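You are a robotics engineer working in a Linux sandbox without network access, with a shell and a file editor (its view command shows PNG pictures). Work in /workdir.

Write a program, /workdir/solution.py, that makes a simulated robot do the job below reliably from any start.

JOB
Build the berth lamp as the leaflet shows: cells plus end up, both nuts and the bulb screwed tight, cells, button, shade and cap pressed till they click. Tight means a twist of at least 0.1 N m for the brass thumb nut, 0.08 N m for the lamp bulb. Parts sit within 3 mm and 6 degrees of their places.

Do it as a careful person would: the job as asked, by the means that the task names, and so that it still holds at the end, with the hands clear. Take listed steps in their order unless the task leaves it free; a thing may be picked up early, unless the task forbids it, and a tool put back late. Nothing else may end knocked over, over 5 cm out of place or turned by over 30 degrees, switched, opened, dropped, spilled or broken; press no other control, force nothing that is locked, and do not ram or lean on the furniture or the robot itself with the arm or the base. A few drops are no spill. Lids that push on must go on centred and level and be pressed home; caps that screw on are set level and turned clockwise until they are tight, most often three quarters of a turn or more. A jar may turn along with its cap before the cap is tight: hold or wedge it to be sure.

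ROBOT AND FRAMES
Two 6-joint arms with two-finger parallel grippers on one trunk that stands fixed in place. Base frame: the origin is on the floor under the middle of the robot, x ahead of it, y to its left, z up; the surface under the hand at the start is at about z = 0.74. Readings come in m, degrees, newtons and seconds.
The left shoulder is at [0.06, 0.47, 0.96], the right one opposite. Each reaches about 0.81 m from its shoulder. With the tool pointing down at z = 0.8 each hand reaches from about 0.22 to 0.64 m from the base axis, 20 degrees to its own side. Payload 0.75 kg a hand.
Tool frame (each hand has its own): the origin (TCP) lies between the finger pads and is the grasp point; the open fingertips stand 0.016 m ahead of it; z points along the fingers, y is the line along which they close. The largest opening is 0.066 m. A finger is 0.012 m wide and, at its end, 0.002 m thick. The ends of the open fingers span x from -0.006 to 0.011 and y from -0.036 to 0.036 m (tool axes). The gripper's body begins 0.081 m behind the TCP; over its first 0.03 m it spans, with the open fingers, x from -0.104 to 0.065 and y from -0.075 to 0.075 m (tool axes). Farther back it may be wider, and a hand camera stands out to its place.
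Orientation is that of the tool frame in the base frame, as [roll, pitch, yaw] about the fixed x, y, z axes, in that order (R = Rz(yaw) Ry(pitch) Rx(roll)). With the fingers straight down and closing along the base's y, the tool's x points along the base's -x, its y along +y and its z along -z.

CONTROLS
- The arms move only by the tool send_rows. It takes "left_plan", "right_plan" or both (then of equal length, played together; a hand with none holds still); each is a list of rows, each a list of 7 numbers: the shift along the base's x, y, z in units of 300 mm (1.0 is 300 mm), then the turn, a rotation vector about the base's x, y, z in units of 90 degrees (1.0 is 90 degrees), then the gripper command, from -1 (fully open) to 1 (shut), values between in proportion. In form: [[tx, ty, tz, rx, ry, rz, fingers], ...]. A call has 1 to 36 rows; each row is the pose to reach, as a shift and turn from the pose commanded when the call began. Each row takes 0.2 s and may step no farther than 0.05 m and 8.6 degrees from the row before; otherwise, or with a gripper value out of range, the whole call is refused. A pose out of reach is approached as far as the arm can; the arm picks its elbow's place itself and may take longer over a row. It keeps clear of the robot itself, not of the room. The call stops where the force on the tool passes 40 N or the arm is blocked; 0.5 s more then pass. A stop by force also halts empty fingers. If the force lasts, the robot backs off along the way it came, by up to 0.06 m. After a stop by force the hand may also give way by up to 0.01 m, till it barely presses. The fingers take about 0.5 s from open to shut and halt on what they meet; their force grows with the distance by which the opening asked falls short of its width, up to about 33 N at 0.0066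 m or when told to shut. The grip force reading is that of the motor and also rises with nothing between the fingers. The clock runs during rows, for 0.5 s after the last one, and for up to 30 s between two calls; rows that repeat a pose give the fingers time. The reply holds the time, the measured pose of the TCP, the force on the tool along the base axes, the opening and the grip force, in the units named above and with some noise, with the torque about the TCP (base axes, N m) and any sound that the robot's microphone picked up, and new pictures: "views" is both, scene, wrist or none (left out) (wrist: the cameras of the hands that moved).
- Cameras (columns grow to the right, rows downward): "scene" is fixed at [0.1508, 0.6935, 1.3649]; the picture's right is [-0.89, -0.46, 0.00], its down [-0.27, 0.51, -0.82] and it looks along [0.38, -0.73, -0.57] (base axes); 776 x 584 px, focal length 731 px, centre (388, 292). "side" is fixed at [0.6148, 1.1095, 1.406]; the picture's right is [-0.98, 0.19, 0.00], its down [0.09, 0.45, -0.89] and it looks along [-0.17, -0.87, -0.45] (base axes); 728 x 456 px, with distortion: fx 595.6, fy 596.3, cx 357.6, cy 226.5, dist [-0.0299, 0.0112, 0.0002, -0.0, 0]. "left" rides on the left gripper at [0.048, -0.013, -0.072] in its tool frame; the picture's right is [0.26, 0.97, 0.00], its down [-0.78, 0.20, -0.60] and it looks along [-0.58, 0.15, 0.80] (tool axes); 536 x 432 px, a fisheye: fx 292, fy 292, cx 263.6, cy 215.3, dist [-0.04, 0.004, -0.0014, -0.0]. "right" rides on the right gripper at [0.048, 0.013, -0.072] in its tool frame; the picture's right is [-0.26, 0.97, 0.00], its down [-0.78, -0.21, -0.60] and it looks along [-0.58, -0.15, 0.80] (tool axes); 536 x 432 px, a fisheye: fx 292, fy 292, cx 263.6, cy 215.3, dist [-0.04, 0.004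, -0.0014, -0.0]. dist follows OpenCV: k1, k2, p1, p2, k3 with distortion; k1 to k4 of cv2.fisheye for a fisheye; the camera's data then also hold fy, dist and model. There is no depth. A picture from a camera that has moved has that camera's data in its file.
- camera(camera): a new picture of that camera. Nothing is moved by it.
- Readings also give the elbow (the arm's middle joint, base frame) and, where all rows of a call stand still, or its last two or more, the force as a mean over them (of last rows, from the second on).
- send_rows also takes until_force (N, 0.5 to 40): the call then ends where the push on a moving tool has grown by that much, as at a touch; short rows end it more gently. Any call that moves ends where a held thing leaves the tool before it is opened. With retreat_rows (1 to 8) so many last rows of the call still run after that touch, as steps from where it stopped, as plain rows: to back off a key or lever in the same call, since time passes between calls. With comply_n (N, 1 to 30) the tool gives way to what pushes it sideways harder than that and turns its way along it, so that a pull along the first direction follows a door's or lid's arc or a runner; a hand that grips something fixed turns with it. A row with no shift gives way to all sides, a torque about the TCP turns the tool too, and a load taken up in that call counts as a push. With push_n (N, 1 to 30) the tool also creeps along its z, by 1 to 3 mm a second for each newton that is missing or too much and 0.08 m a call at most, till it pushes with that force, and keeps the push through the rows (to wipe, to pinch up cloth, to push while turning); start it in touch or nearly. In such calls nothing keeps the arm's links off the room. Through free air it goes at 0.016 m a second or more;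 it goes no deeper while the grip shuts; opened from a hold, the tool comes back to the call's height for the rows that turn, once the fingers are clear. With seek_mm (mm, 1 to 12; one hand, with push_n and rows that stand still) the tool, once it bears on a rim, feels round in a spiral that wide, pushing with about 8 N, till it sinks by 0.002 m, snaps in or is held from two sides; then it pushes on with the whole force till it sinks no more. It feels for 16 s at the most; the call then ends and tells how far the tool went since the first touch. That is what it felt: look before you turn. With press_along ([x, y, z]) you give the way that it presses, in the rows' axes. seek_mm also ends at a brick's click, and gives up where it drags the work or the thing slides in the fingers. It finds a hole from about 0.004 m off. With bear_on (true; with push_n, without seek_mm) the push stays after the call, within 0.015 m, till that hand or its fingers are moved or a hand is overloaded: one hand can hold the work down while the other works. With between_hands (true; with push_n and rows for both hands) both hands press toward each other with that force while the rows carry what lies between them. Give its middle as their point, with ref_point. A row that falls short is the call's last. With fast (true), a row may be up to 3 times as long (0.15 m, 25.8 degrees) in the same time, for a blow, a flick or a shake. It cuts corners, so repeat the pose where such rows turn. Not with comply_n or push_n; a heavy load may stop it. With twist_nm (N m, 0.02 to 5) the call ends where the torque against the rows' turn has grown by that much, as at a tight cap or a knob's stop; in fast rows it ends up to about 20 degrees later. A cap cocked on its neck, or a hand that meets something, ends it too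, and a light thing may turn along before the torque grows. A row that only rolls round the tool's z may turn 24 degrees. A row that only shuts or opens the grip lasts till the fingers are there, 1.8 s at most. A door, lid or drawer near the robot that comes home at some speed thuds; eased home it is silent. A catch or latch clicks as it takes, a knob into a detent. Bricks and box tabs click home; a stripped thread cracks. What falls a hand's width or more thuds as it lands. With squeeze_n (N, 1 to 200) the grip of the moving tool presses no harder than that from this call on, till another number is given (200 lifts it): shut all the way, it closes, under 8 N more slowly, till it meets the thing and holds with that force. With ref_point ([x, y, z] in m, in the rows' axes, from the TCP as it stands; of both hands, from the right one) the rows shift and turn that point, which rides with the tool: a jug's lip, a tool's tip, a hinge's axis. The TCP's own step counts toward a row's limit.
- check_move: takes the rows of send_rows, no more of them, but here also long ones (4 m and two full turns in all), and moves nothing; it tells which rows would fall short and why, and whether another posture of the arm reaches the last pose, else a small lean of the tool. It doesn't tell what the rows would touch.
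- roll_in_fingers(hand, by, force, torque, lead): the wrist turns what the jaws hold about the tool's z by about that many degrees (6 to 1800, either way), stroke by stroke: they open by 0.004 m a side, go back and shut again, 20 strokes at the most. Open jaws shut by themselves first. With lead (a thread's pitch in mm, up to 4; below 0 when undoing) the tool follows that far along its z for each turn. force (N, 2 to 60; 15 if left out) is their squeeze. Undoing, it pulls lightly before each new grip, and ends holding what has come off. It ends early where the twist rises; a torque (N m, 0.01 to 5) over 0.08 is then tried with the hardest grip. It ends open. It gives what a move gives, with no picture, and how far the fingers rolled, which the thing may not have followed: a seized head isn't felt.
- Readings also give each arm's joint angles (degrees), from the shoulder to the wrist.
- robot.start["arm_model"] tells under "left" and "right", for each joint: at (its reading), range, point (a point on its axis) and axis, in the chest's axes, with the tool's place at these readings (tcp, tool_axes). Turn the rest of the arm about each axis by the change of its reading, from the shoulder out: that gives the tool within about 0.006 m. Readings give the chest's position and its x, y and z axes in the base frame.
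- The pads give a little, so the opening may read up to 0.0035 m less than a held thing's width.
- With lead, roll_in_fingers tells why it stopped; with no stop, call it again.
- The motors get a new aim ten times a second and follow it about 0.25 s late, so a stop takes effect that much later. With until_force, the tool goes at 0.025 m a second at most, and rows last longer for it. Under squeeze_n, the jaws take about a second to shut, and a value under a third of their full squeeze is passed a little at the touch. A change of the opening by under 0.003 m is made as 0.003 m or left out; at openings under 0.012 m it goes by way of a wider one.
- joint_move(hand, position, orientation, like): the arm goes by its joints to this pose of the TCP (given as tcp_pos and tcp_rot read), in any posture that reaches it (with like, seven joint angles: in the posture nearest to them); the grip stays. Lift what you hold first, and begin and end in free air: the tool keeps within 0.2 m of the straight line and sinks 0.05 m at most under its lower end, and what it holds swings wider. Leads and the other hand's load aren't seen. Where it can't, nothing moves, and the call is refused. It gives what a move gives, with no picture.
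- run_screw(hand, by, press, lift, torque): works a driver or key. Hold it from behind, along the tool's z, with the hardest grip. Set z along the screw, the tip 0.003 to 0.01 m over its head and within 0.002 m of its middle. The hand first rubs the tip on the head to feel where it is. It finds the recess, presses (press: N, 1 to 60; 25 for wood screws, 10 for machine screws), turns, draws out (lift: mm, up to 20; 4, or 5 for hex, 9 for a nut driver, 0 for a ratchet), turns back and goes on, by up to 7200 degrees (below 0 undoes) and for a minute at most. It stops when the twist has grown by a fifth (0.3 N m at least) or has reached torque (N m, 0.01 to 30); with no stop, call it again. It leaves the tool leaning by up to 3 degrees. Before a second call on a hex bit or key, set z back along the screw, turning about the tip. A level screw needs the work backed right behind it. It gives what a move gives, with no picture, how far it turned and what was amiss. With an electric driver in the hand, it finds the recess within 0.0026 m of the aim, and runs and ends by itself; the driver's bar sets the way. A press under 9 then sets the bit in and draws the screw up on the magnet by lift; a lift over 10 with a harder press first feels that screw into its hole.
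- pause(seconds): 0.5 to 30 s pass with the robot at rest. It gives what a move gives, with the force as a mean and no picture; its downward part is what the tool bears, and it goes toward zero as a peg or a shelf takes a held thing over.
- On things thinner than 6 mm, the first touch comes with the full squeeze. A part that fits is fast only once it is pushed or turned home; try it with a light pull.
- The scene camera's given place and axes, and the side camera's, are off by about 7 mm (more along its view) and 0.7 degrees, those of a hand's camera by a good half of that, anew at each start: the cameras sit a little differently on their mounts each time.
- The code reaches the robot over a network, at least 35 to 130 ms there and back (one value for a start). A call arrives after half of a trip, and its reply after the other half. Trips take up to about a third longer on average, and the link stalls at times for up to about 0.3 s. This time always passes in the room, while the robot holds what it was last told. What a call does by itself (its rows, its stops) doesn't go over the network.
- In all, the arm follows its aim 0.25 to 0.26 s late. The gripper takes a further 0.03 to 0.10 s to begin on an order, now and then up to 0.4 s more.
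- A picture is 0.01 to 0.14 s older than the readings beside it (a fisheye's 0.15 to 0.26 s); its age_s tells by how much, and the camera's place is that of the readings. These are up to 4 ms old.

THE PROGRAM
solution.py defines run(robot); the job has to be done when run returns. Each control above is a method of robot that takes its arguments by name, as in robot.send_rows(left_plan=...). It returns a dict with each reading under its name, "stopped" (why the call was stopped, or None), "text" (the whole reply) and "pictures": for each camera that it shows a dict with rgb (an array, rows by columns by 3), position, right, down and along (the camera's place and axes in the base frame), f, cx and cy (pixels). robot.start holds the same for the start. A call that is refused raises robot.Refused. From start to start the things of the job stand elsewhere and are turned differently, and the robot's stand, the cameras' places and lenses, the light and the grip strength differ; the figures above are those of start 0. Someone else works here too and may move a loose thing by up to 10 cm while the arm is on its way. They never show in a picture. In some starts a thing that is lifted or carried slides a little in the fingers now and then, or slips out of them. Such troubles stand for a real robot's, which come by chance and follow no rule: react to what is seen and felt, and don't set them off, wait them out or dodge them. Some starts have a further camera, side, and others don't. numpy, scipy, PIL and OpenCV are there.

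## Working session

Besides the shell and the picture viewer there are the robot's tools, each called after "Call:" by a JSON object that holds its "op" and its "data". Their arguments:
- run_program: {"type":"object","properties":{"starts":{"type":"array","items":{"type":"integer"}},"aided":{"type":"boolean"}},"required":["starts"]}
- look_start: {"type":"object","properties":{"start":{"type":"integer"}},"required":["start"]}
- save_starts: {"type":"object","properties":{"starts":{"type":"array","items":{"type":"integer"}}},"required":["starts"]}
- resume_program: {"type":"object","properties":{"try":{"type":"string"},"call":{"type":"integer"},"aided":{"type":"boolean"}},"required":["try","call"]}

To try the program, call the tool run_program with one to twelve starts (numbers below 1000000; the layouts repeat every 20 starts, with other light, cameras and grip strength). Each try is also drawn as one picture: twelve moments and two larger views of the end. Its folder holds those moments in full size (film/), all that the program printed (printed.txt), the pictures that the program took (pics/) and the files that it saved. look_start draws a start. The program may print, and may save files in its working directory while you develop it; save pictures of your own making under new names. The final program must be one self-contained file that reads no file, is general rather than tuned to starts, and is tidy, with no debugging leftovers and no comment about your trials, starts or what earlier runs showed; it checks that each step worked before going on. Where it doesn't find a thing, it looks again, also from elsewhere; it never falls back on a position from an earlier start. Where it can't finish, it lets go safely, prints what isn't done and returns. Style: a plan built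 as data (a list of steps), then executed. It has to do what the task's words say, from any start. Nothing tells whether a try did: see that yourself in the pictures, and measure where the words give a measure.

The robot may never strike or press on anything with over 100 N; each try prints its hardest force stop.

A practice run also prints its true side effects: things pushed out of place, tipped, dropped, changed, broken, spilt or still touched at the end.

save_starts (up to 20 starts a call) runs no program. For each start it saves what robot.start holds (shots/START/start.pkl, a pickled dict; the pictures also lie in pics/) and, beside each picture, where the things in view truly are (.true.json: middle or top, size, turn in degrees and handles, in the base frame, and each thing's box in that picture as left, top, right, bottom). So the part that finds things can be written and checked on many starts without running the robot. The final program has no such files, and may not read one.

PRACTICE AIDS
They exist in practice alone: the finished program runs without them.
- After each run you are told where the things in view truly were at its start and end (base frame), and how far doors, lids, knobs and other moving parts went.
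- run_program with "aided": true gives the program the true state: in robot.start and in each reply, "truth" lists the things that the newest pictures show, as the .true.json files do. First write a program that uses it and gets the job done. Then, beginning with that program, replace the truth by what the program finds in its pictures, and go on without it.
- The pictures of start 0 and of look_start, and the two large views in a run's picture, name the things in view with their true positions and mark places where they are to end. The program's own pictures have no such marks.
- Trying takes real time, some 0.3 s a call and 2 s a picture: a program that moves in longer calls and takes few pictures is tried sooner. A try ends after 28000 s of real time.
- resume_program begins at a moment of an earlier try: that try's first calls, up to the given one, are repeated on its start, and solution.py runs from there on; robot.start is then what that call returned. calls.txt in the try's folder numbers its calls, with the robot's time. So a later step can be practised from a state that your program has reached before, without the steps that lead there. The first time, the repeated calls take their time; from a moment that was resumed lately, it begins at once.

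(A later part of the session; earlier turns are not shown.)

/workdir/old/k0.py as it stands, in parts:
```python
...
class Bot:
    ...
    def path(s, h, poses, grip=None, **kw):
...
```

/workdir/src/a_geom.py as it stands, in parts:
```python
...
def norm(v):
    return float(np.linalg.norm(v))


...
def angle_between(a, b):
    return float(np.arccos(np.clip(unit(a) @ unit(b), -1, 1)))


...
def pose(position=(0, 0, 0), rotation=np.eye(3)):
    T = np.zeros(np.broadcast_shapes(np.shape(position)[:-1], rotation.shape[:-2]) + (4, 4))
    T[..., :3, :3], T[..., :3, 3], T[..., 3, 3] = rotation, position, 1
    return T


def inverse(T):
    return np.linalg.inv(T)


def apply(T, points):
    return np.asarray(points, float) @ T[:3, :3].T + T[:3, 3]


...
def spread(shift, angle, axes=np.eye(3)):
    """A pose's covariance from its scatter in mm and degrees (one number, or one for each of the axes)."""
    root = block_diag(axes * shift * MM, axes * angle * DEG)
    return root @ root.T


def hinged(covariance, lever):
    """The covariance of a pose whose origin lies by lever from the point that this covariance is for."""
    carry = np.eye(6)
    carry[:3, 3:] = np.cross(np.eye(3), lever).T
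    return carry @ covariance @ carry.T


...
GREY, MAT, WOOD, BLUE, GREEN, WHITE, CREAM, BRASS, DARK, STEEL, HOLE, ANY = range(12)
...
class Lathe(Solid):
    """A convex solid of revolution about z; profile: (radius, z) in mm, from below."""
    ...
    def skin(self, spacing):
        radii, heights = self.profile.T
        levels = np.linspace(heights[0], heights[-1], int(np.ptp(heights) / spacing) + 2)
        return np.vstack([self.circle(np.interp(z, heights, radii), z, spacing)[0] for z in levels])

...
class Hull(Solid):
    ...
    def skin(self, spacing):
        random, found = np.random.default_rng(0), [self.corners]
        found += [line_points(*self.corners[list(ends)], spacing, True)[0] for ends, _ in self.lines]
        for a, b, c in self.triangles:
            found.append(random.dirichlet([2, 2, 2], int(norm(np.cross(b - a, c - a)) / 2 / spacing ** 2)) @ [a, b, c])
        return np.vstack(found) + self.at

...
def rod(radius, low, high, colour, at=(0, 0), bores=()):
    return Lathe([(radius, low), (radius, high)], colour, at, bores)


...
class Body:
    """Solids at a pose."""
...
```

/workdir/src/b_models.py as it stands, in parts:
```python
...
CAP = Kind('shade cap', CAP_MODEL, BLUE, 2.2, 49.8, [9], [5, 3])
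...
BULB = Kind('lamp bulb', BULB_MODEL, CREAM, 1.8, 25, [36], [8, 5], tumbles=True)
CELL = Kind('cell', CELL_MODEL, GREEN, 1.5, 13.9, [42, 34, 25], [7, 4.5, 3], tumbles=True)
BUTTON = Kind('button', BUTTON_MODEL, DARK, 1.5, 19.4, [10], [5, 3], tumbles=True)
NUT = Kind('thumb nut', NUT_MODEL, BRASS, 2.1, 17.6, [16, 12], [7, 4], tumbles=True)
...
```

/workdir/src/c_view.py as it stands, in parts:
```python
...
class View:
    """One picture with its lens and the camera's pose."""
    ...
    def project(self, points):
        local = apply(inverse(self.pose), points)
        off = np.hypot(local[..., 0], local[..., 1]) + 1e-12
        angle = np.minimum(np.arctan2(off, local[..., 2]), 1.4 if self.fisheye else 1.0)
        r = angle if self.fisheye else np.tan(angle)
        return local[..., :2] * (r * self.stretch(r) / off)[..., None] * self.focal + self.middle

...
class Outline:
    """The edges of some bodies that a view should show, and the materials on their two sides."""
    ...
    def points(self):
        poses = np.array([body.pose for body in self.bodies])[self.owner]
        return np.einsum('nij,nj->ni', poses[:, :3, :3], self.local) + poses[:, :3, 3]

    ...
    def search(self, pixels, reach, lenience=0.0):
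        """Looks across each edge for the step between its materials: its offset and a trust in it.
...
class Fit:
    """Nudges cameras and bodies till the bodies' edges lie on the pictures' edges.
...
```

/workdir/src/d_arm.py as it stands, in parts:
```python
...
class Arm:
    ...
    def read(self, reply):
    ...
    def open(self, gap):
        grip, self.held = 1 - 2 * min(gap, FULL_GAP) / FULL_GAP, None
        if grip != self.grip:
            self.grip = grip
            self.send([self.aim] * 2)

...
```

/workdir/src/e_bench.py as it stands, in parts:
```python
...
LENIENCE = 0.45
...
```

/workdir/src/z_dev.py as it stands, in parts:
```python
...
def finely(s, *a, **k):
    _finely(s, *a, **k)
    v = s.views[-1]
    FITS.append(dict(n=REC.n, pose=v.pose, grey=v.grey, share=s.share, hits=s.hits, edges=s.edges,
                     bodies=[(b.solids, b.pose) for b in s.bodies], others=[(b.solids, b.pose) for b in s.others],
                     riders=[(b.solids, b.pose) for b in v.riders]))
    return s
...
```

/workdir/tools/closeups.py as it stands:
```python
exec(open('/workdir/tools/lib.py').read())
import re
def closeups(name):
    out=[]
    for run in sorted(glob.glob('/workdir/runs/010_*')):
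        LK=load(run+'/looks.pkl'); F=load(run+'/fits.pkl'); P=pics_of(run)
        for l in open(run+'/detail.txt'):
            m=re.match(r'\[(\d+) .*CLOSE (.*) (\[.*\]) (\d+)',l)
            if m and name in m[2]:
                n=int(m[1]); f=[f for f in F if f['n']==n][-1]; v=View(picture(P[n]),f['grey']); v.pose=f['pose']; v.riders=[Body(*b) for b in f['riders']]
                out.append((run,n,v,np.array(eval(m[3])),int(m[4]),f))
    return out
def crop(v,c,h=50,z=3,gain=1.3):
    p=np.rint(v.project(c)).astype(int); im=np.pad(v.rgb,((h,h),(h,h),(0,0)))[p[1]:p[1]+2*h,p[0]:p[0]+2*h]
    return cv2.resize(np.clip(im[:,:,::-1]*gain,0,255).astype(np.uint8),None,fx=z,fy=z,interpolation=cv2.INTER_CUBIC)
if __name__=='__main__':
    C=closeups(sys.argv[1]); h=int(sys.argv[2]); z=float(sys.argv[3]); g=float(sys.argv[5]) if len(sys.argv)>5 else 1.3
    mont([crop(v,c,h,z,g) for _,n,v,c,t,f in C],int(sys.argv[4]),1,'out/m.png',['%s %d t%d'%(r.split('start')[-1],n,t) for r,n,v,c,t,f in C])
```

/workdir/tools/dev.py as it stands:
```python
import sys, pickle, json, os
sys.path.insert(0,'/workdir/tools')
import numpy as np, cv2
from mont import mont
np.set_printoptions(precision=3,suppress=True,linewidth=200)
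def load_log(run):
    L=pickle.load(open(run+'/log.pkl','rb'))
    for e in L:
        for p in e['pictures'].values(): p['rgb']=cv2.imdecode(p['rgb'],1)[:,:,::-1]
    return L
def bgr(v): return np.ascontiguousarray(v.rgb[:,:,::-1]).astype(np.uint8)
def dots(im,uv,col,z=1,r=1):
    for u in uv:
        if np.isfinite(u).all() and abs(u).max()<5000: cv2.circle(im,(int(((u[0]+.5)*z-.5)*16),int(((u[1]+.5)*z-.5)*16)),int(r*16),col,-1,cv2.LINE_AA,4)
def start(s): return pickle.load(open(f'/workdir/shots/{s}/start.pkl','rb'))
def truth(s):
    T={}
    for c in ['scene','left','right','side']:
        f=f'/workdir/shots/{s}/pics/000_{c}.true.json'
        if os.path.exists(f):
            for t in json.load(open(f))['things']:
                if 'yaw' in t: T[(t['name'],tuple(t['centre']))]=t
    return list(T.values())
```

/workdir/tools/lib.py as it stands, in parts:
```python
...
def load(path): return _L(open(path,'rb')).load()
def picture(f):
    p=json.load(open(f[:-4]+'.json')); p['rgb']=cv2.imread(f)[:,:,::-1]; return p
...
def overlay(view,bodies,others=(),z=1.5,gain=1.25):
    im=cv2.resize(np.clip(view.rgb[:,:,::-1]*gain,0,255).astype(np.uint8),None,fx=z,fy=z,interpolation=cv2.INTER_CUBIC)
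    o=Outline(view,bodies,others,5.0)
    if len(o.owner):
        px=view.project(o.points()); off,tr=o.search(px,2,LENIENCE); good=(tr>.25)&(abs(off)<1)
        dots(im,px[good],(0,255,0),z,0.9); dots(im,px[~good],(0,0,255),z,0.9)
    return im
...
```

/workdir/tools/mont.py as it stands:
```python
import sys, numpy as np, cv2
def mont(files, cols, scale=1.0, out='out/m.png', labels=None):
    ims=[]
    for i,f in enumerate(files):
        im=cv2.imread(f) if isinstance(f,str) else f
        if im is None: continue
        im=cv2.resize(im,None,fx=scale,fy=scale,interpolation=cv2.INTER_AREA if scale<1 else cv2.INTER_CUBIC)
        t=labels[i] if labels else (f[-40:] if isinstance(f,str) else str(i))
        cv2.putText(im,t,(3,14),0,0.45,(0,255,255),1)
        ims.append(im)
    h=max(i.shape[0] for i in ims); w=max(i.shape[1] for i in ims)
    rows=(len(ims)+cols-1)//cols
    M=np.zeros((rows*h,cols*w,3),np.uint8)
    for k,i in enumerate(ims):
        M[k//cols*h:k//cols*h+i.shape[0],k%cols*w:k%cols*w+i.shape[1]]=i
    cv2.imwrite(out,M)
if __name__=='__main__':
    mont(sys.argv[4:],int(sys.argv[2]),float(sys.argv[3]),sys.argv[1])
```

View /workdir/out/m.png

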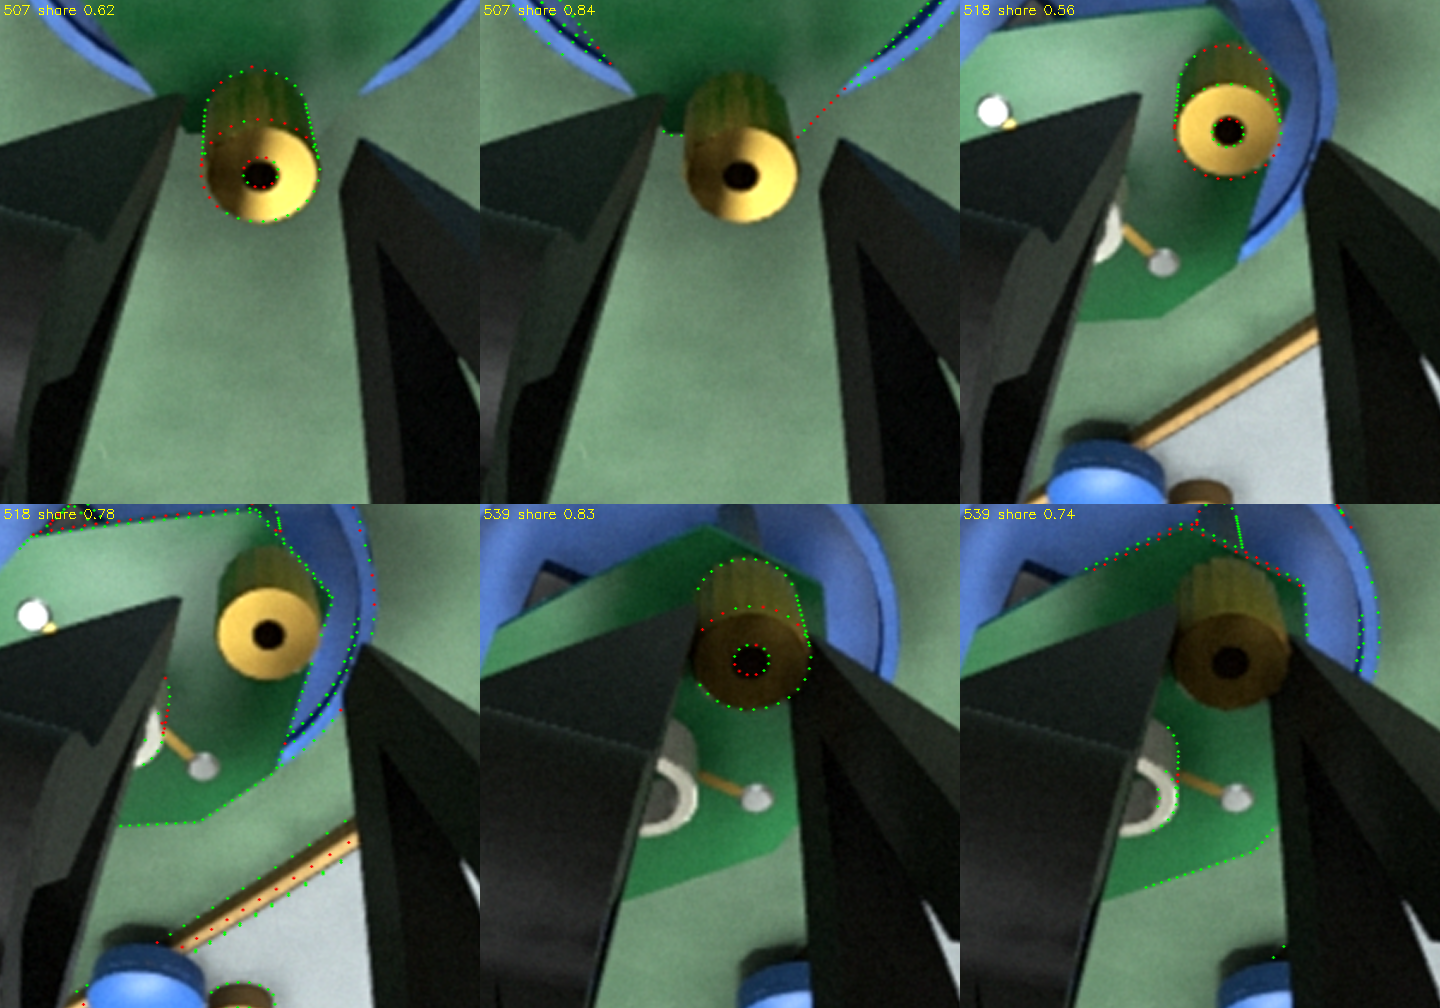

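```bash
cd /workdir; export OPENBLAS_NUM_THREADS=1; cat tools/shape.py | head -60; sed -n 140,334p src/a_geom.py; sed -n 232,255p runs/013_start2/detail.txt | cut -c1-150
```

```text
# fit lathe dimensions to the close-ups of run 010
exec(open('/workdir/tools/closeups.py').read().split("if __name__")[0])
import io
NAMES = {'cell': CELL, 'nut': NUT, 'bulb': BULB, 'button': BUTTON, 'cap': CAP, 'lamp shade': SHADE, 'plate': PLATE}
def cases(name):
    for run,n,v,c,t,f in closeups(name):
        LK=load(run+'/looks.pkl'); b=_L(io.BytesIO(LK[n][0])).load(); v.arm=b.arms[LK[n][1]=='right']
        b.board=Part(BOARD,f['bodies'][0][1]); b.foot.pose=f['bodies'][1][1]
        b.table.pose=b.board.pose; b.parts=[p for p in b.parts if p.kind is not NAMES[name]]
        yield run,n,v,c,t,b
if __name__=='__main__':
    import time
    name=sys.argv[1]; kind=NAMES[name]; h=int(sys.argv[2]); z=float(sys.argv[3]); ims=[];lab=[]; OUT=[]
    for run,n,v,c,t,b in cases(name):
        t0=time.process_time(); ev=Evidence(v,b.others(v.arm)); bl=[p for p in ev.blobs(kind) if norm(v.on_level(p,c[2])-c)<0.025+kind.reach/2]
        p=bl and b.identify(kind,ev,bl[0])
        tag='%s %d'%(run.split('start')[-1],n)
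        if not p: print(tag,'none',len(bl)); continue
        print(tag,'err',(p.middle-c)/MM,'tilt %.0f / %d'%(p.tilt/DEG,t),'az %.0f'%(azimuth(p.pose[:3,2])/DEG),np.array(p.score),'rival %.2f'%max([q.score[0]*(.2+q.score[3])/p.score[0]/(.2+p.score[3]) for q in b.tried if q.pose[:3,2]@p.pose[:3,2]<.8],default=0)); OUT.append((run,n,p.pose))
        im=overlay(v,[p],b.others(v.arm),z,float(sys.argv[5]) if len(sys.argv)>5 else 1.25); x,y=np.rint(v.project(p.middle)*z).astype(int); H=int(h*z)
        ims.append(np.pad(im,((H,H),(H,H),(0,0)))[y:y+2*H,x:x+2*H].copy()); lab.append(tag)
    mont(ims,int(sys.argv[4]),1,'out/m.png',lab); pickle.dump(OUT,open('out/pose_%s.pkl'%name,'wb'))

class Lathe(Solid):
    """A convex solid of revolution about z; profile: (radius, z) in mm, from below."""

    def __init__(self, profile, colour, at=(0, 0), bores=()):
        self.profile = np.array(profile, float) * MM
        self.at = np.array([at[0], at[1], 0.0]) * MM
        self.colour, self.bores = colour, bores
        radii, heights = self.profile.T
        self.slopes = np.diff(radii) / np.diff(heights)
        self.centre = self.at + EZ * (heights[0] + heights[-1]) / 2
        self.reach = float(np.hypot(radii, heights - self.centre[2]).max())

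    def span(self, origin, rays):
        """Where rays enter and leave the solid, and the normal where they enter."""
        o = origin - self.at
        near, far = np.full(len(rays), np.inf), np.full(len(rays), -np.inf)
        normal = np.zeros((len(rays), 3))
        flat, across = (rays[:, :2] ** 2).sum(1), rays[:, :2] @ o[:2]
        for (r0, z0), (_, z1), k in zip(self.profile, self.profile[1:], self.slopes):
            s0, s1 = slab_span(o[2], rays[:, 2], z0, z1)
            r, rate = r0 + k * (o[2] - z0), k * rays[:, 2]
            a, b, c = flat - rate ** 2, across - r * rate, o[:2] @ o[:2] - r * r
            a = np.where(np.abs(a) < 1e-12, 1e-12, a)
            root = b * b - a * c
            t0, t1 = (-b - np.sqrt(np.abs(root))) / a, (-b + np.sqrt(np.abs(root))) / a
            t0 = np.where((a < 0) & (rate < 0), -np.inf, t0)
            t1 = np.where((a < 0) & (rate > 0), np.inf, t1)
            enter, leave = np.maximum(t0, s0), np.minimum(t1, s1)
            hit = (enter < leave) & (root > 0)
            first = hit & (enter < near)
            near[first], far[hit] = enter[first], np.maximum(far, leave)[hit]
            side = unit(np.c_[unit(o[:2] + rays[first, :2] * enter[first, None]), np.full(first.sum(), -k)])
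            normal[first] = np.where((t0 > s0)[first, None], side, -np.sign(rays[first, 2:]) * EZ)
        return near, far, normal

    def distance(self, points):
        """How far points lie outside the solid, at the least."""
        r, z = np.hypot(*(points - self.at)[:, :2].T), points[:, 2] - self.at[2]
        sides = [(r - r0 - k * (z - z0)) / np.hypot(1, k) for (r0, z0), k in zip(self.profile, self.slopes)]
        return np.max([self.profile[0, 1] - z, z - self.profile[-1, 1], *sides], 0)

    def skin(self, spacing):
        radii, heights = self.profile.T
        levels = np.linspace(heights[0], heights[-1], int(np.ptp(heights) / spacing) + 2)
        return np.vstack([self.circle(np.interp(z, heights, radii), z, spacing)[0] for z in levels])

    def circle(self, r, z, spacing):
        count = int(np.clip(2 * np.pi * r / spacing, 12, 90))
        angles = (np.arange(count) + 0.5) * 2 * np.pi / count
        out = np.c_[np.cos(angles), np.sin(angles), np.zeros(count)]
        return self.at + r * out + z * EZ, np.cross(EZ, out), out

    def edges(self, eye, spacing):
        """Points and tangents of the outline and of the sharp edges, as seen from eye."""
        found = []
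        last = len(self.profile) - 1
        for i in range(last + 1):
            points, tangents, out = self.circle(*self.profile[i], spacing)
            below = -EZ if i == 0 else out - self.slopes[i - 1] * EZ
            above = EZ if i == last else out - self.slopes[i] * EZ
            found.append((points, tangents, np.any([((eye - points) * n).sum(1) > 0 for n in (below, above)], 0)))
        o = eye - self.at
        for (r0, z0), (r1, z1), k in zip(self.profile, self.profile[1:], self.slopes):
            cosine = (r0 + k * (o[2] - z0)) / (np.hypot(o[0], o[1]) + 1e-9)
            for sign in (-1, 1):
                out = heading(azimuth(o) + sign * np.arccos(np.clip(cosine, -1, 1)))
                found.append(line_points(self.at + r0 * out + z0 * EZ, self.at + r1 * out + z1 * EZ,
                                         spacing, abs(cosine) < 1))
        return found


def line_points(a, b, spacing, keep):
    count = int(np.clip(round(norm(b - a) / spacing), 1, 70))
    points = a + (b - a) * ((np.arange(count) + 0.5) / count)[:, None]
    return points, np.tile(unit(b - a), (count, 1)), np.full(count, keep)


class Hull(Solid):
    """A convex solid with flat faces; corners in mm."""

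    def __init__(self, corners, colour, bores=()):
        self.corners = np.array(corners, float) * MM
        self.colour, self.bores, self.at = colour, bores, np.zeros(3)
        hull = ConvexHull(self.corners)
        self.planes = np.unique(hull.equations.round(7), axis=0)
        self.centre = (self.corners.min(0) + self.corners.max(0)) / 2
        self.reach = float(np.linalg.norm(self.corners - self.centre, axis=1).max())
        self.triangles, lines = self.corners[hull.simplices], {}
        for i, (face, others) in enumerate(zip(hull.simplices, hull.neighbors)):
            for k, j in enumerate(others):
                normals = hull.equations[[i, j], :3]
                if normals[0] @ normals[1] < 0.9995:
                    lines[tuple(sorted(np.delete(face, k)))] = normals
        self.lines = sorted(lines.items())

    def span(self, origin, rays):
        rate = rays @ self.planes[:, :3].T
        rate[np.abs(rate) < 1e-12] = 1e-12
        t = -(self.planes[:, :3] @ (origin - self.at) + self.planes[:, 3]) / rate
        entries = np.where(rate < 0, t, -np.inf)
        near, far = entries.max(1), np.where(rate > 0, t, np.inf).min(1)
        return np.where(near < far, near, np.inf), far, self.planes[entries.argmax(1), :3]

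    def distance(self, points):
        return ((points - self.at) @ self.planes[:, :3].T + self.planes[:, 3]).max(1)

    def skin(self, spacing):
        random, found = np.random.default_rng(0), [self.corners]
        found += [line_points(*self.corners[list(ends)], spacing, True)[0] for ends, _ in self.lines]
        for a, b, c in self.triangles:
            found.append(random.dirichlet([2, 2, 2], int(norm(np.cross(b - a, c - a)) / 2 / spacing ** 2)) @ [a, b, c])
        return np.vstack(found) + self.at

    def edges(self, eye, spacing):
        corners = self.corners + self.at
        return [line_points(corners[i], corners[j], spacing, (normals @ (eye - corners[i]) > 0).any())
                for (i, j), normals in self.lines]


def rod(radius, low, high, colour, at=(0, 0), bores=()):
    return Lathe([(radius, low), (radius, high)], colour, at, bores)


def prism(outline, low, high, colour, bores=()):
    return Hull([(x, y, z) for x, y in outline for z in (low, high)], colour, bores)


def block(length, width, low, high, colour, at=(0, 0), bores=()):
    outline = [(at[0] + a * length / 2, at[1] + b * width / 2) for a in (-1, 1) for b in (-1, 1)]
    return prism(outline, low, high, colour, bores)


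def solid_edges(solids, eye, spacing):
    """Points, tangents, a may-be-seen flag and the solid's id along all edges of these solids."""
    found = []
    for solid in solids:
        edges = solid.edges(eye, spacing)
        for bore in solid.bores:
            edges += [(*bore.circle(*end, spacing)[:2], True) for end in bore.profile[[0, -1]]]
        found += [(p, t, np.broadcast_to(keep, len(p)), np.full(len(p), id(solid))) for p, t, keep in edges]
    return [np.concatenate(column) for column in zip(*found)]


def cast(bodies, eye, rays):
    """What rays from eye meet first: range, colour, upward part of the normal, body's index, solid's id."""
    depth, colour, upward = np.full(len(rays), np.inf), np.full(len(rays), ANY), np.zeros(len(rays))
    owner, which = np.full(len(rays), -1), np.zeros(len(rays), np.int64)
    for number, body in enumerate(bodies):
        origin, local = apply(inverse(body.pose), eye), rays @ body.pose[:3, :3]
        for solid in body.solids:
            towards = solid.centre - origin
            along = local @ towards
            index = np.flatnonzero((towards @ towards - along ** 2 < solid.reach ** 2) & (along > -solid.reach))
            if not len(index):
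                continue
            near, far, normal = solid.span(origin, local[index])
            shade, up = np.full(len(index), solid.colour), normal @ body.pose[2, :3]
            for bore in solid.bores:
                enter, leave, _ = bore.span(origin, local[index])
                inside = np.isfinite(near) & (enter <= near + 1e-6) & (leave > near)
                near = np.where(inside, np.where(leave < far - 1e-6, leave, np.inf), near)
                shade[inside], up[inside] = bore.colour, 0
            first = (near > 0) & (near < depth[index])
            index = index[first]
            depth[index], colour[index], upward[index] = near[first], shade[first], up[first]
            owner[index], which[index] = number, id(solid)
    return depth, colour, upward, owner, which


class Body:
    """Solids at a pose."""

    def __init__(self, solids, at):
        self.solids, self.pose = solids, at

    @property
    def place(self):
        return self.pose[:3, 3]

    def distance(self, points, limit):
        """How far points lie from the body, as far as that is under limit."""
        local, least = apply(inverse(self.pose), points), np.full(len(points), limit)
        for solid in self.solids:
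            near = np.flatnonzero(((local - solid.centre) ** 2).sum(1) < (solid.reach + limit) ** 2)
            if len(near):
                distance = solid.distance(local[near])
                for bore in solid.bores:
                    distance = np.maximum(distance, bore.profile[0, 0] - np.hypot(*(local[near] - bore.at)[:, :2].T))
                least[near] = np.minimum(least[near], distance)
        return least


def skin(solids, spacing):
    return np.vstack([solid.skin(spacing) for solid in solids])
[384 604s] CHECKPOINT done contact plate
[387 609s]    look left share 0.68 [171.   0.] [251   0] corr [ 0.69  0.24  0.27  0.04 -0.03 -0.  ] foot [330.44  12.17 740.09] 0.5
[387 609s] stage thumb nut [485.98 294.74 760.53] tilt 90 left cost 3.4 lean 35
[390 614s]    look left share 0.73 [209.   0.] [285   0] corr [ 0.21  0.4   0.34  0.02  0.   -0.02] foot [330.44  12.17 740.09] 0.5
[390 614s]    confirm True [-0.41 -0.08  0.09 -0.    0.01 -0.13]
[393 619s]    aim True tries 1 [-0.18  0.27  0.    0.21 -0.04  0.25]
[395 621s] shut on thumb nut left tcp [498.57 300.16 767.93] F [ 1.8  0.1 -0.4] gap 16.5 {}
[395 621s]    off [-0.04  0.6  -0.72  0.36 -0.04  0.26]
[397 624s]    look left share 0.77 [191.   0.] [248   0] corr [-0.11 -0.01  0.05  0.01  0.01 -0.03] foot [330.44  12.17 740.09] 0.5
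[397 624s]    load share 0.69 [61.] moved [-0.58  0.23  1.47 -0.12 -1.6   0.33]
[399 630s]    look left share 0.96 [139.  30.] [141  35] corr [-0.22 -0.    0.13 -0.01  0.02 -0.05] foot [330.42  12.18 740.08] 0.5
[399 630s]    load share 0.58 [68.] moved [ 0.67  0.19 -0.09  0.16 -0.14 -0.05]
[401 634s]    aim True tries 1 [-0.83  0.53  0.    0.28 -0.06 -0.26]
[402 635s]    down 2.1838006825349545 [-0.41  0.36 -1.09  0.33 -0.18 -0.24]
[408 644s]    look left share 0.81 [161. 424.] [176 543] corr [ 0.07  0.05  0.09 -0.   -0.02  0.02] foot [330.44  12.33 740.07] 0.4
[408 644s] take left nut left cost 0.1 lean 0
[411 650s]    look left share 0.79 [130.  24.] [164  30] corr [-0.25 -0.12  0.06 -0.02  0.01 -0.01] foot [330.43  12.36 740.07] 0.4
[411 650s]    confirm True [-0.56  0.34 -0.03 -0.25  0.08  0.01]
[414 655s]    aim True tries 1 [ 0.06 -0.    0.    0.06  0.08 -0.3 ]
[416 657s] shut on thumb nut left tcp [361.72 220.96 765.28] F [ 0.6 -0.1 -0.4] gap 16.8 {}
[416 657s]    off [ 0.02  0.19  0.05  0.02  0.19 -0.5 ]
[418 659s]    look left share 0.76 [ 96. 114.] [125 152] corr [-0.02  0.04  0.03  0.   -0.01  0.02] foot [330.34  12.32 740.07] 0.5
[418 659s]    load share 0.65 [54.] moved [-0.46  0.11  0.74  0.01 -0.65 -0.04]
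[418 659s] CHECKPOINT taken left nut
```

```bash
cd /workdir; export OPENBLAS_NUM_THREADS=1; cat > tools/zoom.py <<'EOF'
# zoom.py cols zoom half run:n[r] ... : crops about the fitted part of the last fit after call n
exec(open('/workdir/tools/lib.py').read())
def fitview(run,n,C={}):
    if run not in C:
        F=load(run+'/fits.pkl'); L=pickle.load(open(run+'/log.pkl','rb'))
        files=sorted(f for f in glob.glob(run+'/pics/*.png') if not os.path.basename(f).startswith('000'))
        cams=[e for e in L if e['call']=='camera']; C[run]=F,{e['n']:f for e,f in zip(cams,files[len(files)-len(cams):])}
    F,P=C[run]; f=[f for f in F if f['n']==n][-1]; v=View(picture(P[n]),f['grey']); v.pose=f['pose']; v.riders=[Body(*b) for b in f['riders']]
    return v,f
if __name__=='__main__':
    z=float(sys.argv[2]); H=int(int(sys.argv[3])*z); ims=[];lab=[]
    for a in sys.argv[4:]:
        run,n=a.split(':'); raw=n.endswith('r'); v,f=fitview(glob.glob('runs/'+run+'*')[0],int(n.rstrip('r'))); B=[Body(*b) for b in f['bodies']]
        im=cv2.resize(np.clip((v.rgb[:,:,::-1]/255)**.75*300,0,255).astype(np.uint8),None,fx=z,fy=z,interpolation=cv2.INTER_CUBIC) if raw else overlay(v,B,[Body(*b) for b in f['others']],z)
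        x,y=np.rint(v.project(apply(B[0].pose,skin(B[0].solids,.01)).mean(0))*z).astype(int)
        ims.append(np.pad(im,((H,H),(H,H),(0,0)))[y:y+2*H,x:x+2*H].copy()); lab.append(a+' %.2f'%f['share'])
    mont(ims,int(sys.argv[1]),1,'out/m.png',lab)
EOF
python tools/zoom.py 4 4 48 013_start2:390r 013_start2:397r 013_start2:399r 013_start2:411r 013_start2:390 013_start2:397 013_start2:399 013_start2:411
```

```text
(no output)
```

View /workdir/out/m.png

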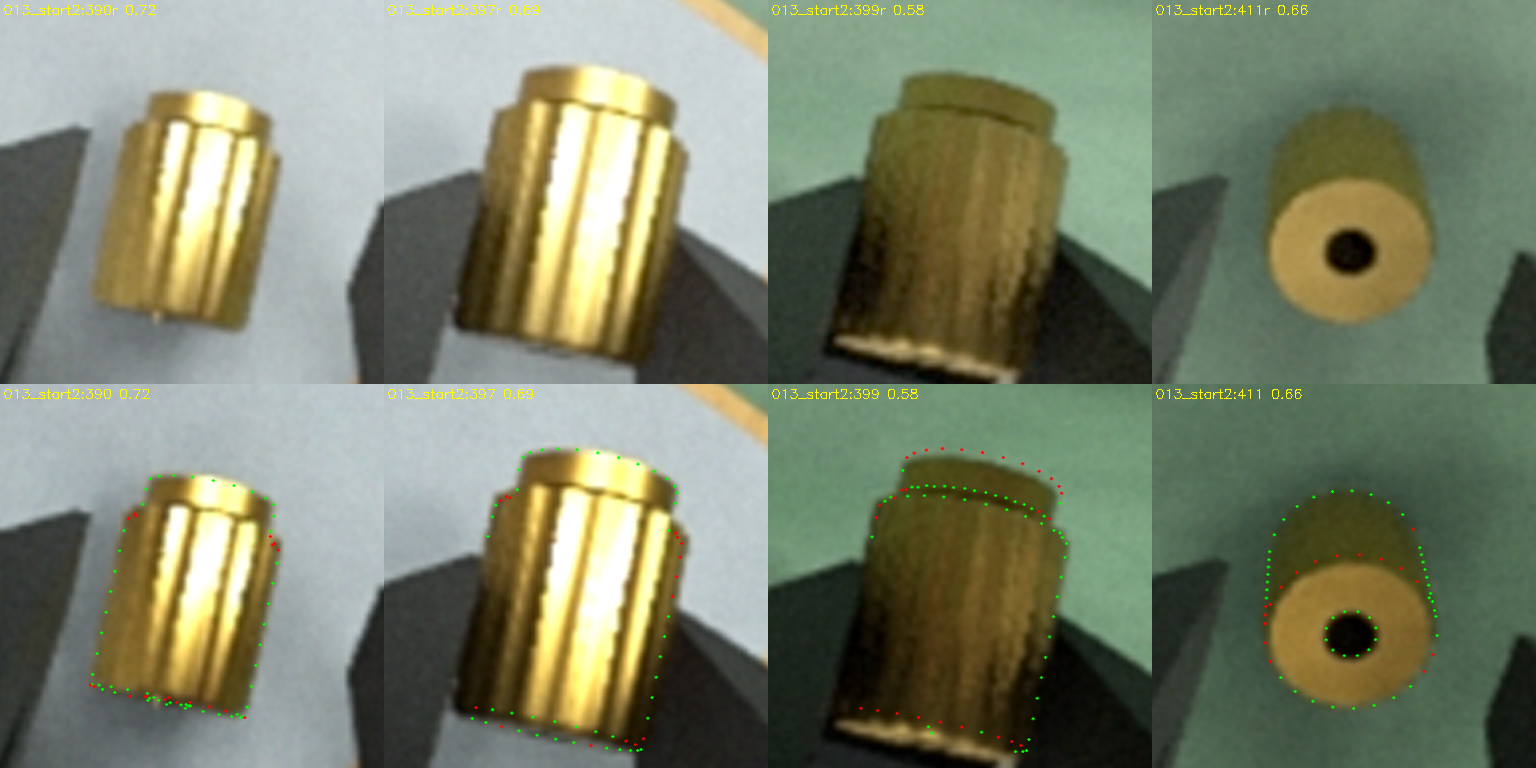

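```bash
cd /workdir; export OPENBLAS_NUM_THREADS=1; python - <<'EOF'
import json
for t in json.load(open('/workdir/shots/0/pics/000_scene.true.json')) if True else []:
    print(t if isinstance(t,str) else {k:t[k] for k in t if k in('name','size','size_m')})
EOF
cat > tools/tune.py <<'EOF'
# tune.py NAME : fits a part's dimensions to the saved fits of it
exec(open('/workdir/tools/zoom.py').read().split("if __name__")[0])
M={'nut':(NUT,dict(r0=7.4,h0=3.6,r1=8.3,h1=4.2,R=8.8,h2=23.2,Rt=8.3,b=2.6),lambda r0,h0,r1,h1,R,h2,Rt,b:[rod(r0,0,h0,BRASS,bores=[rod(b,0,h0,HOLE)]),Lathe([(r1,h0),(R,h1),(R,h2),(Rt,24)],BRASS,bores=[rod(b,h0,24,HOLE)])]),
 'bulb':(BULB,dict(r0=6.45,h0=15,r1=6.7,h1=21.3,R=12.5,h2=44.5,r3=10.8,h3=50,Rt=8.6,H=52.8),lambda r0,h0,r1,h1,R,h2,r3,h3,Rt,H:[rod(r0,0,h0,STEEL),Lathe([(r1,h0),(R,h1),(R,h2),(r3,h3),(Rt,H)],CREAM)]),
 'button':(BUTTON,dict(R=9.6,h=15.3,Rt=9.2,H=16),lambda R,h,Rt,H:[Lathe([(R,0),(R,h),(Rt,H)],DARK)]),
 'cell':(CELL,dict(R=6.95,h0=.5,h1=37.6,h2=48.4,r=2.7,H=50.2),lambda R,h0,h1,h2,r,H:[rod(R,0,h0,STEEL),rod(R,h0,h1,GREEN),rod(R,h1,h2,WHITE),rod(r,h2,H,STEEL)]),
 'cap':(CAP,dict(R=24.9,h0=15.2,r1=15,h1=19,H=21),lambda R,h0,r1,h1,H:[Lathe([(R,0),(R,h0),(r1,h1),(1,H)],BLUE)]),
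}
def cases(kind,runs,most):
    found=[]
    for run in runs:
        F=load(run+'/fits.pkl'); last={f['n']:f for f in F}
        for n,f in last.items():
            S=f['bodies'][0][0]
            if len(f['bodies'])==1 and len(S)==len(kind.solids) and S[0].colour==kind.solids[0].colour and abs(S[-1].reach-kind.solids[-1].reach)<.002 and f['share']>.5 and norm(f['pose'][:3,3]-f['bodies'][0][1][:3,3])<.2:
                found.append((run,n,inverse(f['pose'])@f['bodies'][0][1]))
    keep=[]
    for c in np.random.default_rng(0).permutation(len(found)):
        run,n,T=found[c]
        if sum(norm(T[:3,3]-t[:3,3])<.004 and angle_between(T[:3,2],t[:3,2])<.1 for *_,t in keep)<4: keep.append(found[c])
    return [(run,n,*fitview(run,n)) for run,n,_ in keep[:most]]
def score(C,solids):
    tot=[]
    for run,n,v,f in C:
        p=Body(solids,f['bodies'][0][1].copy()); oth=[Body(*b) for b in f['others']]
        Fit([v],[p],{p:hinged(spread(.7,1.5),-p.pose[:3,2]*.012)},oth,2.5).finely((3,2,2),LENIENCE)
        o=Outline(v,[p],oth,2.5); off,tr=o.search(v.project(o.points()),2,LENIENCE); tot.append(np.mean(np.minimum(tr*2,1)*np.exp(-(off/.7)**2)))
    return np.mean(tot)
if __name__=='__main__':
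    kind,P,make=M[sys.argv[1]]; C=cases(kind,sorted(glob.glob('runs/01[1-9]*')+glob.glob('runs/0[2-9]*')),32); print(len(C),'now %.3f'%score(C,kind.solids))
    best=score(C,make(**P)); print('%.3f'%best)
    for step in (.4,.2,.1):
        for k in P:
            for s in (1,-1):
                moved=False
                while True:
                    Q={**P,k:round(P[k]+s*step,2)}
                    try: v=score(C,make(**Q))
                    except Exception: break
                    if not v>best+.001: break
                    P,best,moved=Q,v,True
                if moved: break
        print('%.3f'%best,P,flush=True)
EOF
(timeout 550 python tools/tune.py nut > out/t_nut.txt 2>&1 &) ; timeout 550 python tools/tune.py bulb; cat out/t_nut.txt
```

```text
time_s
things
29 now 0.574
0.551
0.615 {'r0': 6.85, 'h0': 15.4, 'r1': 7.1, 'h1': 21.7, 'R': 12.5, 'h2': 45.3, 'r3': 10.4, 'h3': 50, 'Rt': 8.6, 'H': 52.8}
0.635 {'r0': 6.85, 'h0': 15.4, 'r1': 7.1, 'h1': 21.7, 'R': 12.5, 'h2': 45.1, 'r3': 10.4, 'h3': 50, 'Rt': 8.8, 'H': 52.6}
0.641 {'r0': 6.75, 'h0': 15.4, 'r1': 7.1, 'h1': 21.5, 'R': 12.5, 'h2': 45.1, 'r3': 10.4, 'h3': 49.9, 'Rt': 8.8, 'H': 52.6}
32 now 0.484
0.557
0.603 {'r0': 7.0, 'h0': 3.6, 'r1': 7.9, 'h1': 4.2, 'R': 8.8, 'h2': 21.6, 'Rt': 8.3, 'b': 2.6}
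0.641 {'r0': 7.2, 'h0': 3.6, 'r1': 7.9, 'h1': 4.0, 'R': 9.0, 'h2': 21.6, 'Rt': 8.1, 'b': 2.8}
0.653 {'r0': 7.2, 'h0': 3.6, 'r1': 7.9, 'h1': 4.0, 'R': 8.9, 'h2': 21.7, 'Rt': 8.1, 'b': 2.7}
```

```bash
cd /workdir; export OPENBLAS_NUM_THREADS=1; python - <<'EOF'
s=open('tools/tune.py').read()
s=s.replace(" 'bulb':(BULB",""" 'nut2':(NUT,dict(r0=7.2,h0=3.8,R=8.9,h2=22.5,Rt=8.1,b=2.7,H=24),lambda r0,h0,R,h2,Rt,b,H:[rod(r0,0,h0,BRASS,bores=[rod(b,0,h0,HOLE)]),rod(R,h0,h2,BRASS,bores=[rod(b,h0,h2,HOLE)]),rod(Rt,h2,H,BRASS,bores=[rod(b,h2,H,HOLE)])]),
 'bulb':(BULB""")
open('tools/tune.py','w').write(s)
import json
for t in json.load(open('/workdir/shots/0/pics/000_scene.true.json'))['things']: print({k:t[k] for k in t if k in('name','size','size_m')})
EOF
(for k in button cap; do timeout 250 python tools/tune.py $k; done > out/t_b.txt 2>&1 &) ; timeout 280 python tools/tune.py nut2;  timeout 250 python tools/tune.py cell; cat out/t_b.txt
```

```text
{'name': 'contact plate', 'size': [0.096, 0.076, 0.017]}
{'name': 'green cell', 'size': [0.014, 0.014, 0.05]}
{'name': 'green cell', 'size': [0.014, 0.014, 0.05]}
{'name': 'green cell', 'size': [0.014, 0.014, 0.05]}
{'name': 'brass thumb nut', 'size': [0.018, 0.018, 0.024]}
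{'name': 'brass thumb nut', 'size': [0.018, 0.018, 0.024]}
{'name': 'lamp bulb', 'size': [0.025, 0.025, 0.055]}
{'name': 'dimmer button', 'size': [0.02, 0.02, 0.016]}
{'name': 'lamp shade', 'size': [0.112, 0.112, 0.126]}
{'name': 'shade cap', 'size': [0.05, 0.05, 0.021]}
{'name': 'lamp foot', 'size': [0.124, 0.154, 0.073]}
{'name': 'lamp parts board', 'size': [0.6, 0.25, 0.026]}
32 now 0.484
0.537
0.562 {'r0': 7.2, 'h0': 3.8, 'R': 8.9, 'h2': 23.3, 'Rt': 8.1, 'b': 2.7, 'H': 24}
0.578 {'r0': 7.2, 'h0': 4.0, 'R': 8.9, 'h2': 23.3, 'Rt': 8.3, 'b': 2.7, 'H': 23.8}
0.584 {'r0': 7.2, 'h0': 4.0, 'R': 8.9, 'h2': 23.4, 'Rt': 8.3, 'b': 2.7, 'H': 23.8}
32 now 0.579
0.579
0.579 {'R': 6.95, 'h0': 0.5, 'h1': 37.6, 'h2': 48.4, 'r': 2.7, 'H': 50.2}
0.582 {'R': 6.95, 'h0': 0.5, 'h1': 37.6, 'h2': 48.6, 'r': 2.7, 'H': 50.2}
0.584 {'R': 6.95, 'h0': 0.5, 'h1': 37.6, 'h2': 48.5, 'r': 2.7, 'H': 50.2}
22 now 0.543
0.533
0.588 {'R': 10.0, 'h': 14.5, 'Rt': 9.2, 'H': 16}
0.588 {'R': 10.0, 'h': 14.5, 'Rt': 9.2, 'H': 16}
0.597 {'R': 9.9, 'h': 14.7, 'Rt': 9.2, 'H': 16}
numpy/_core/fromnumeric.py:3860: RuntimeWarning: Mean of empty slice.
  return _methods._mean(a, axis=axis, dtype=dtype,
numpy/_core/_methods.py:144: RuntimeWarning: invalid value encountered in scalar divide
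  ret = ret.dtype.type(ret / rcount)
0 now nan
nan
nan {'R': 24.9, 'h0': 15.2, 'r1': 15, 'h1': 19, 'H': 21}
nan {'R': 24.9, 'h0': 15.2, 'r1': 15, 'h1': 19, 'H': 21}
nan {'R': 24.9, 'h0': 15.2, 'r1': 15, 'h1': 19, 'H': 21}
```

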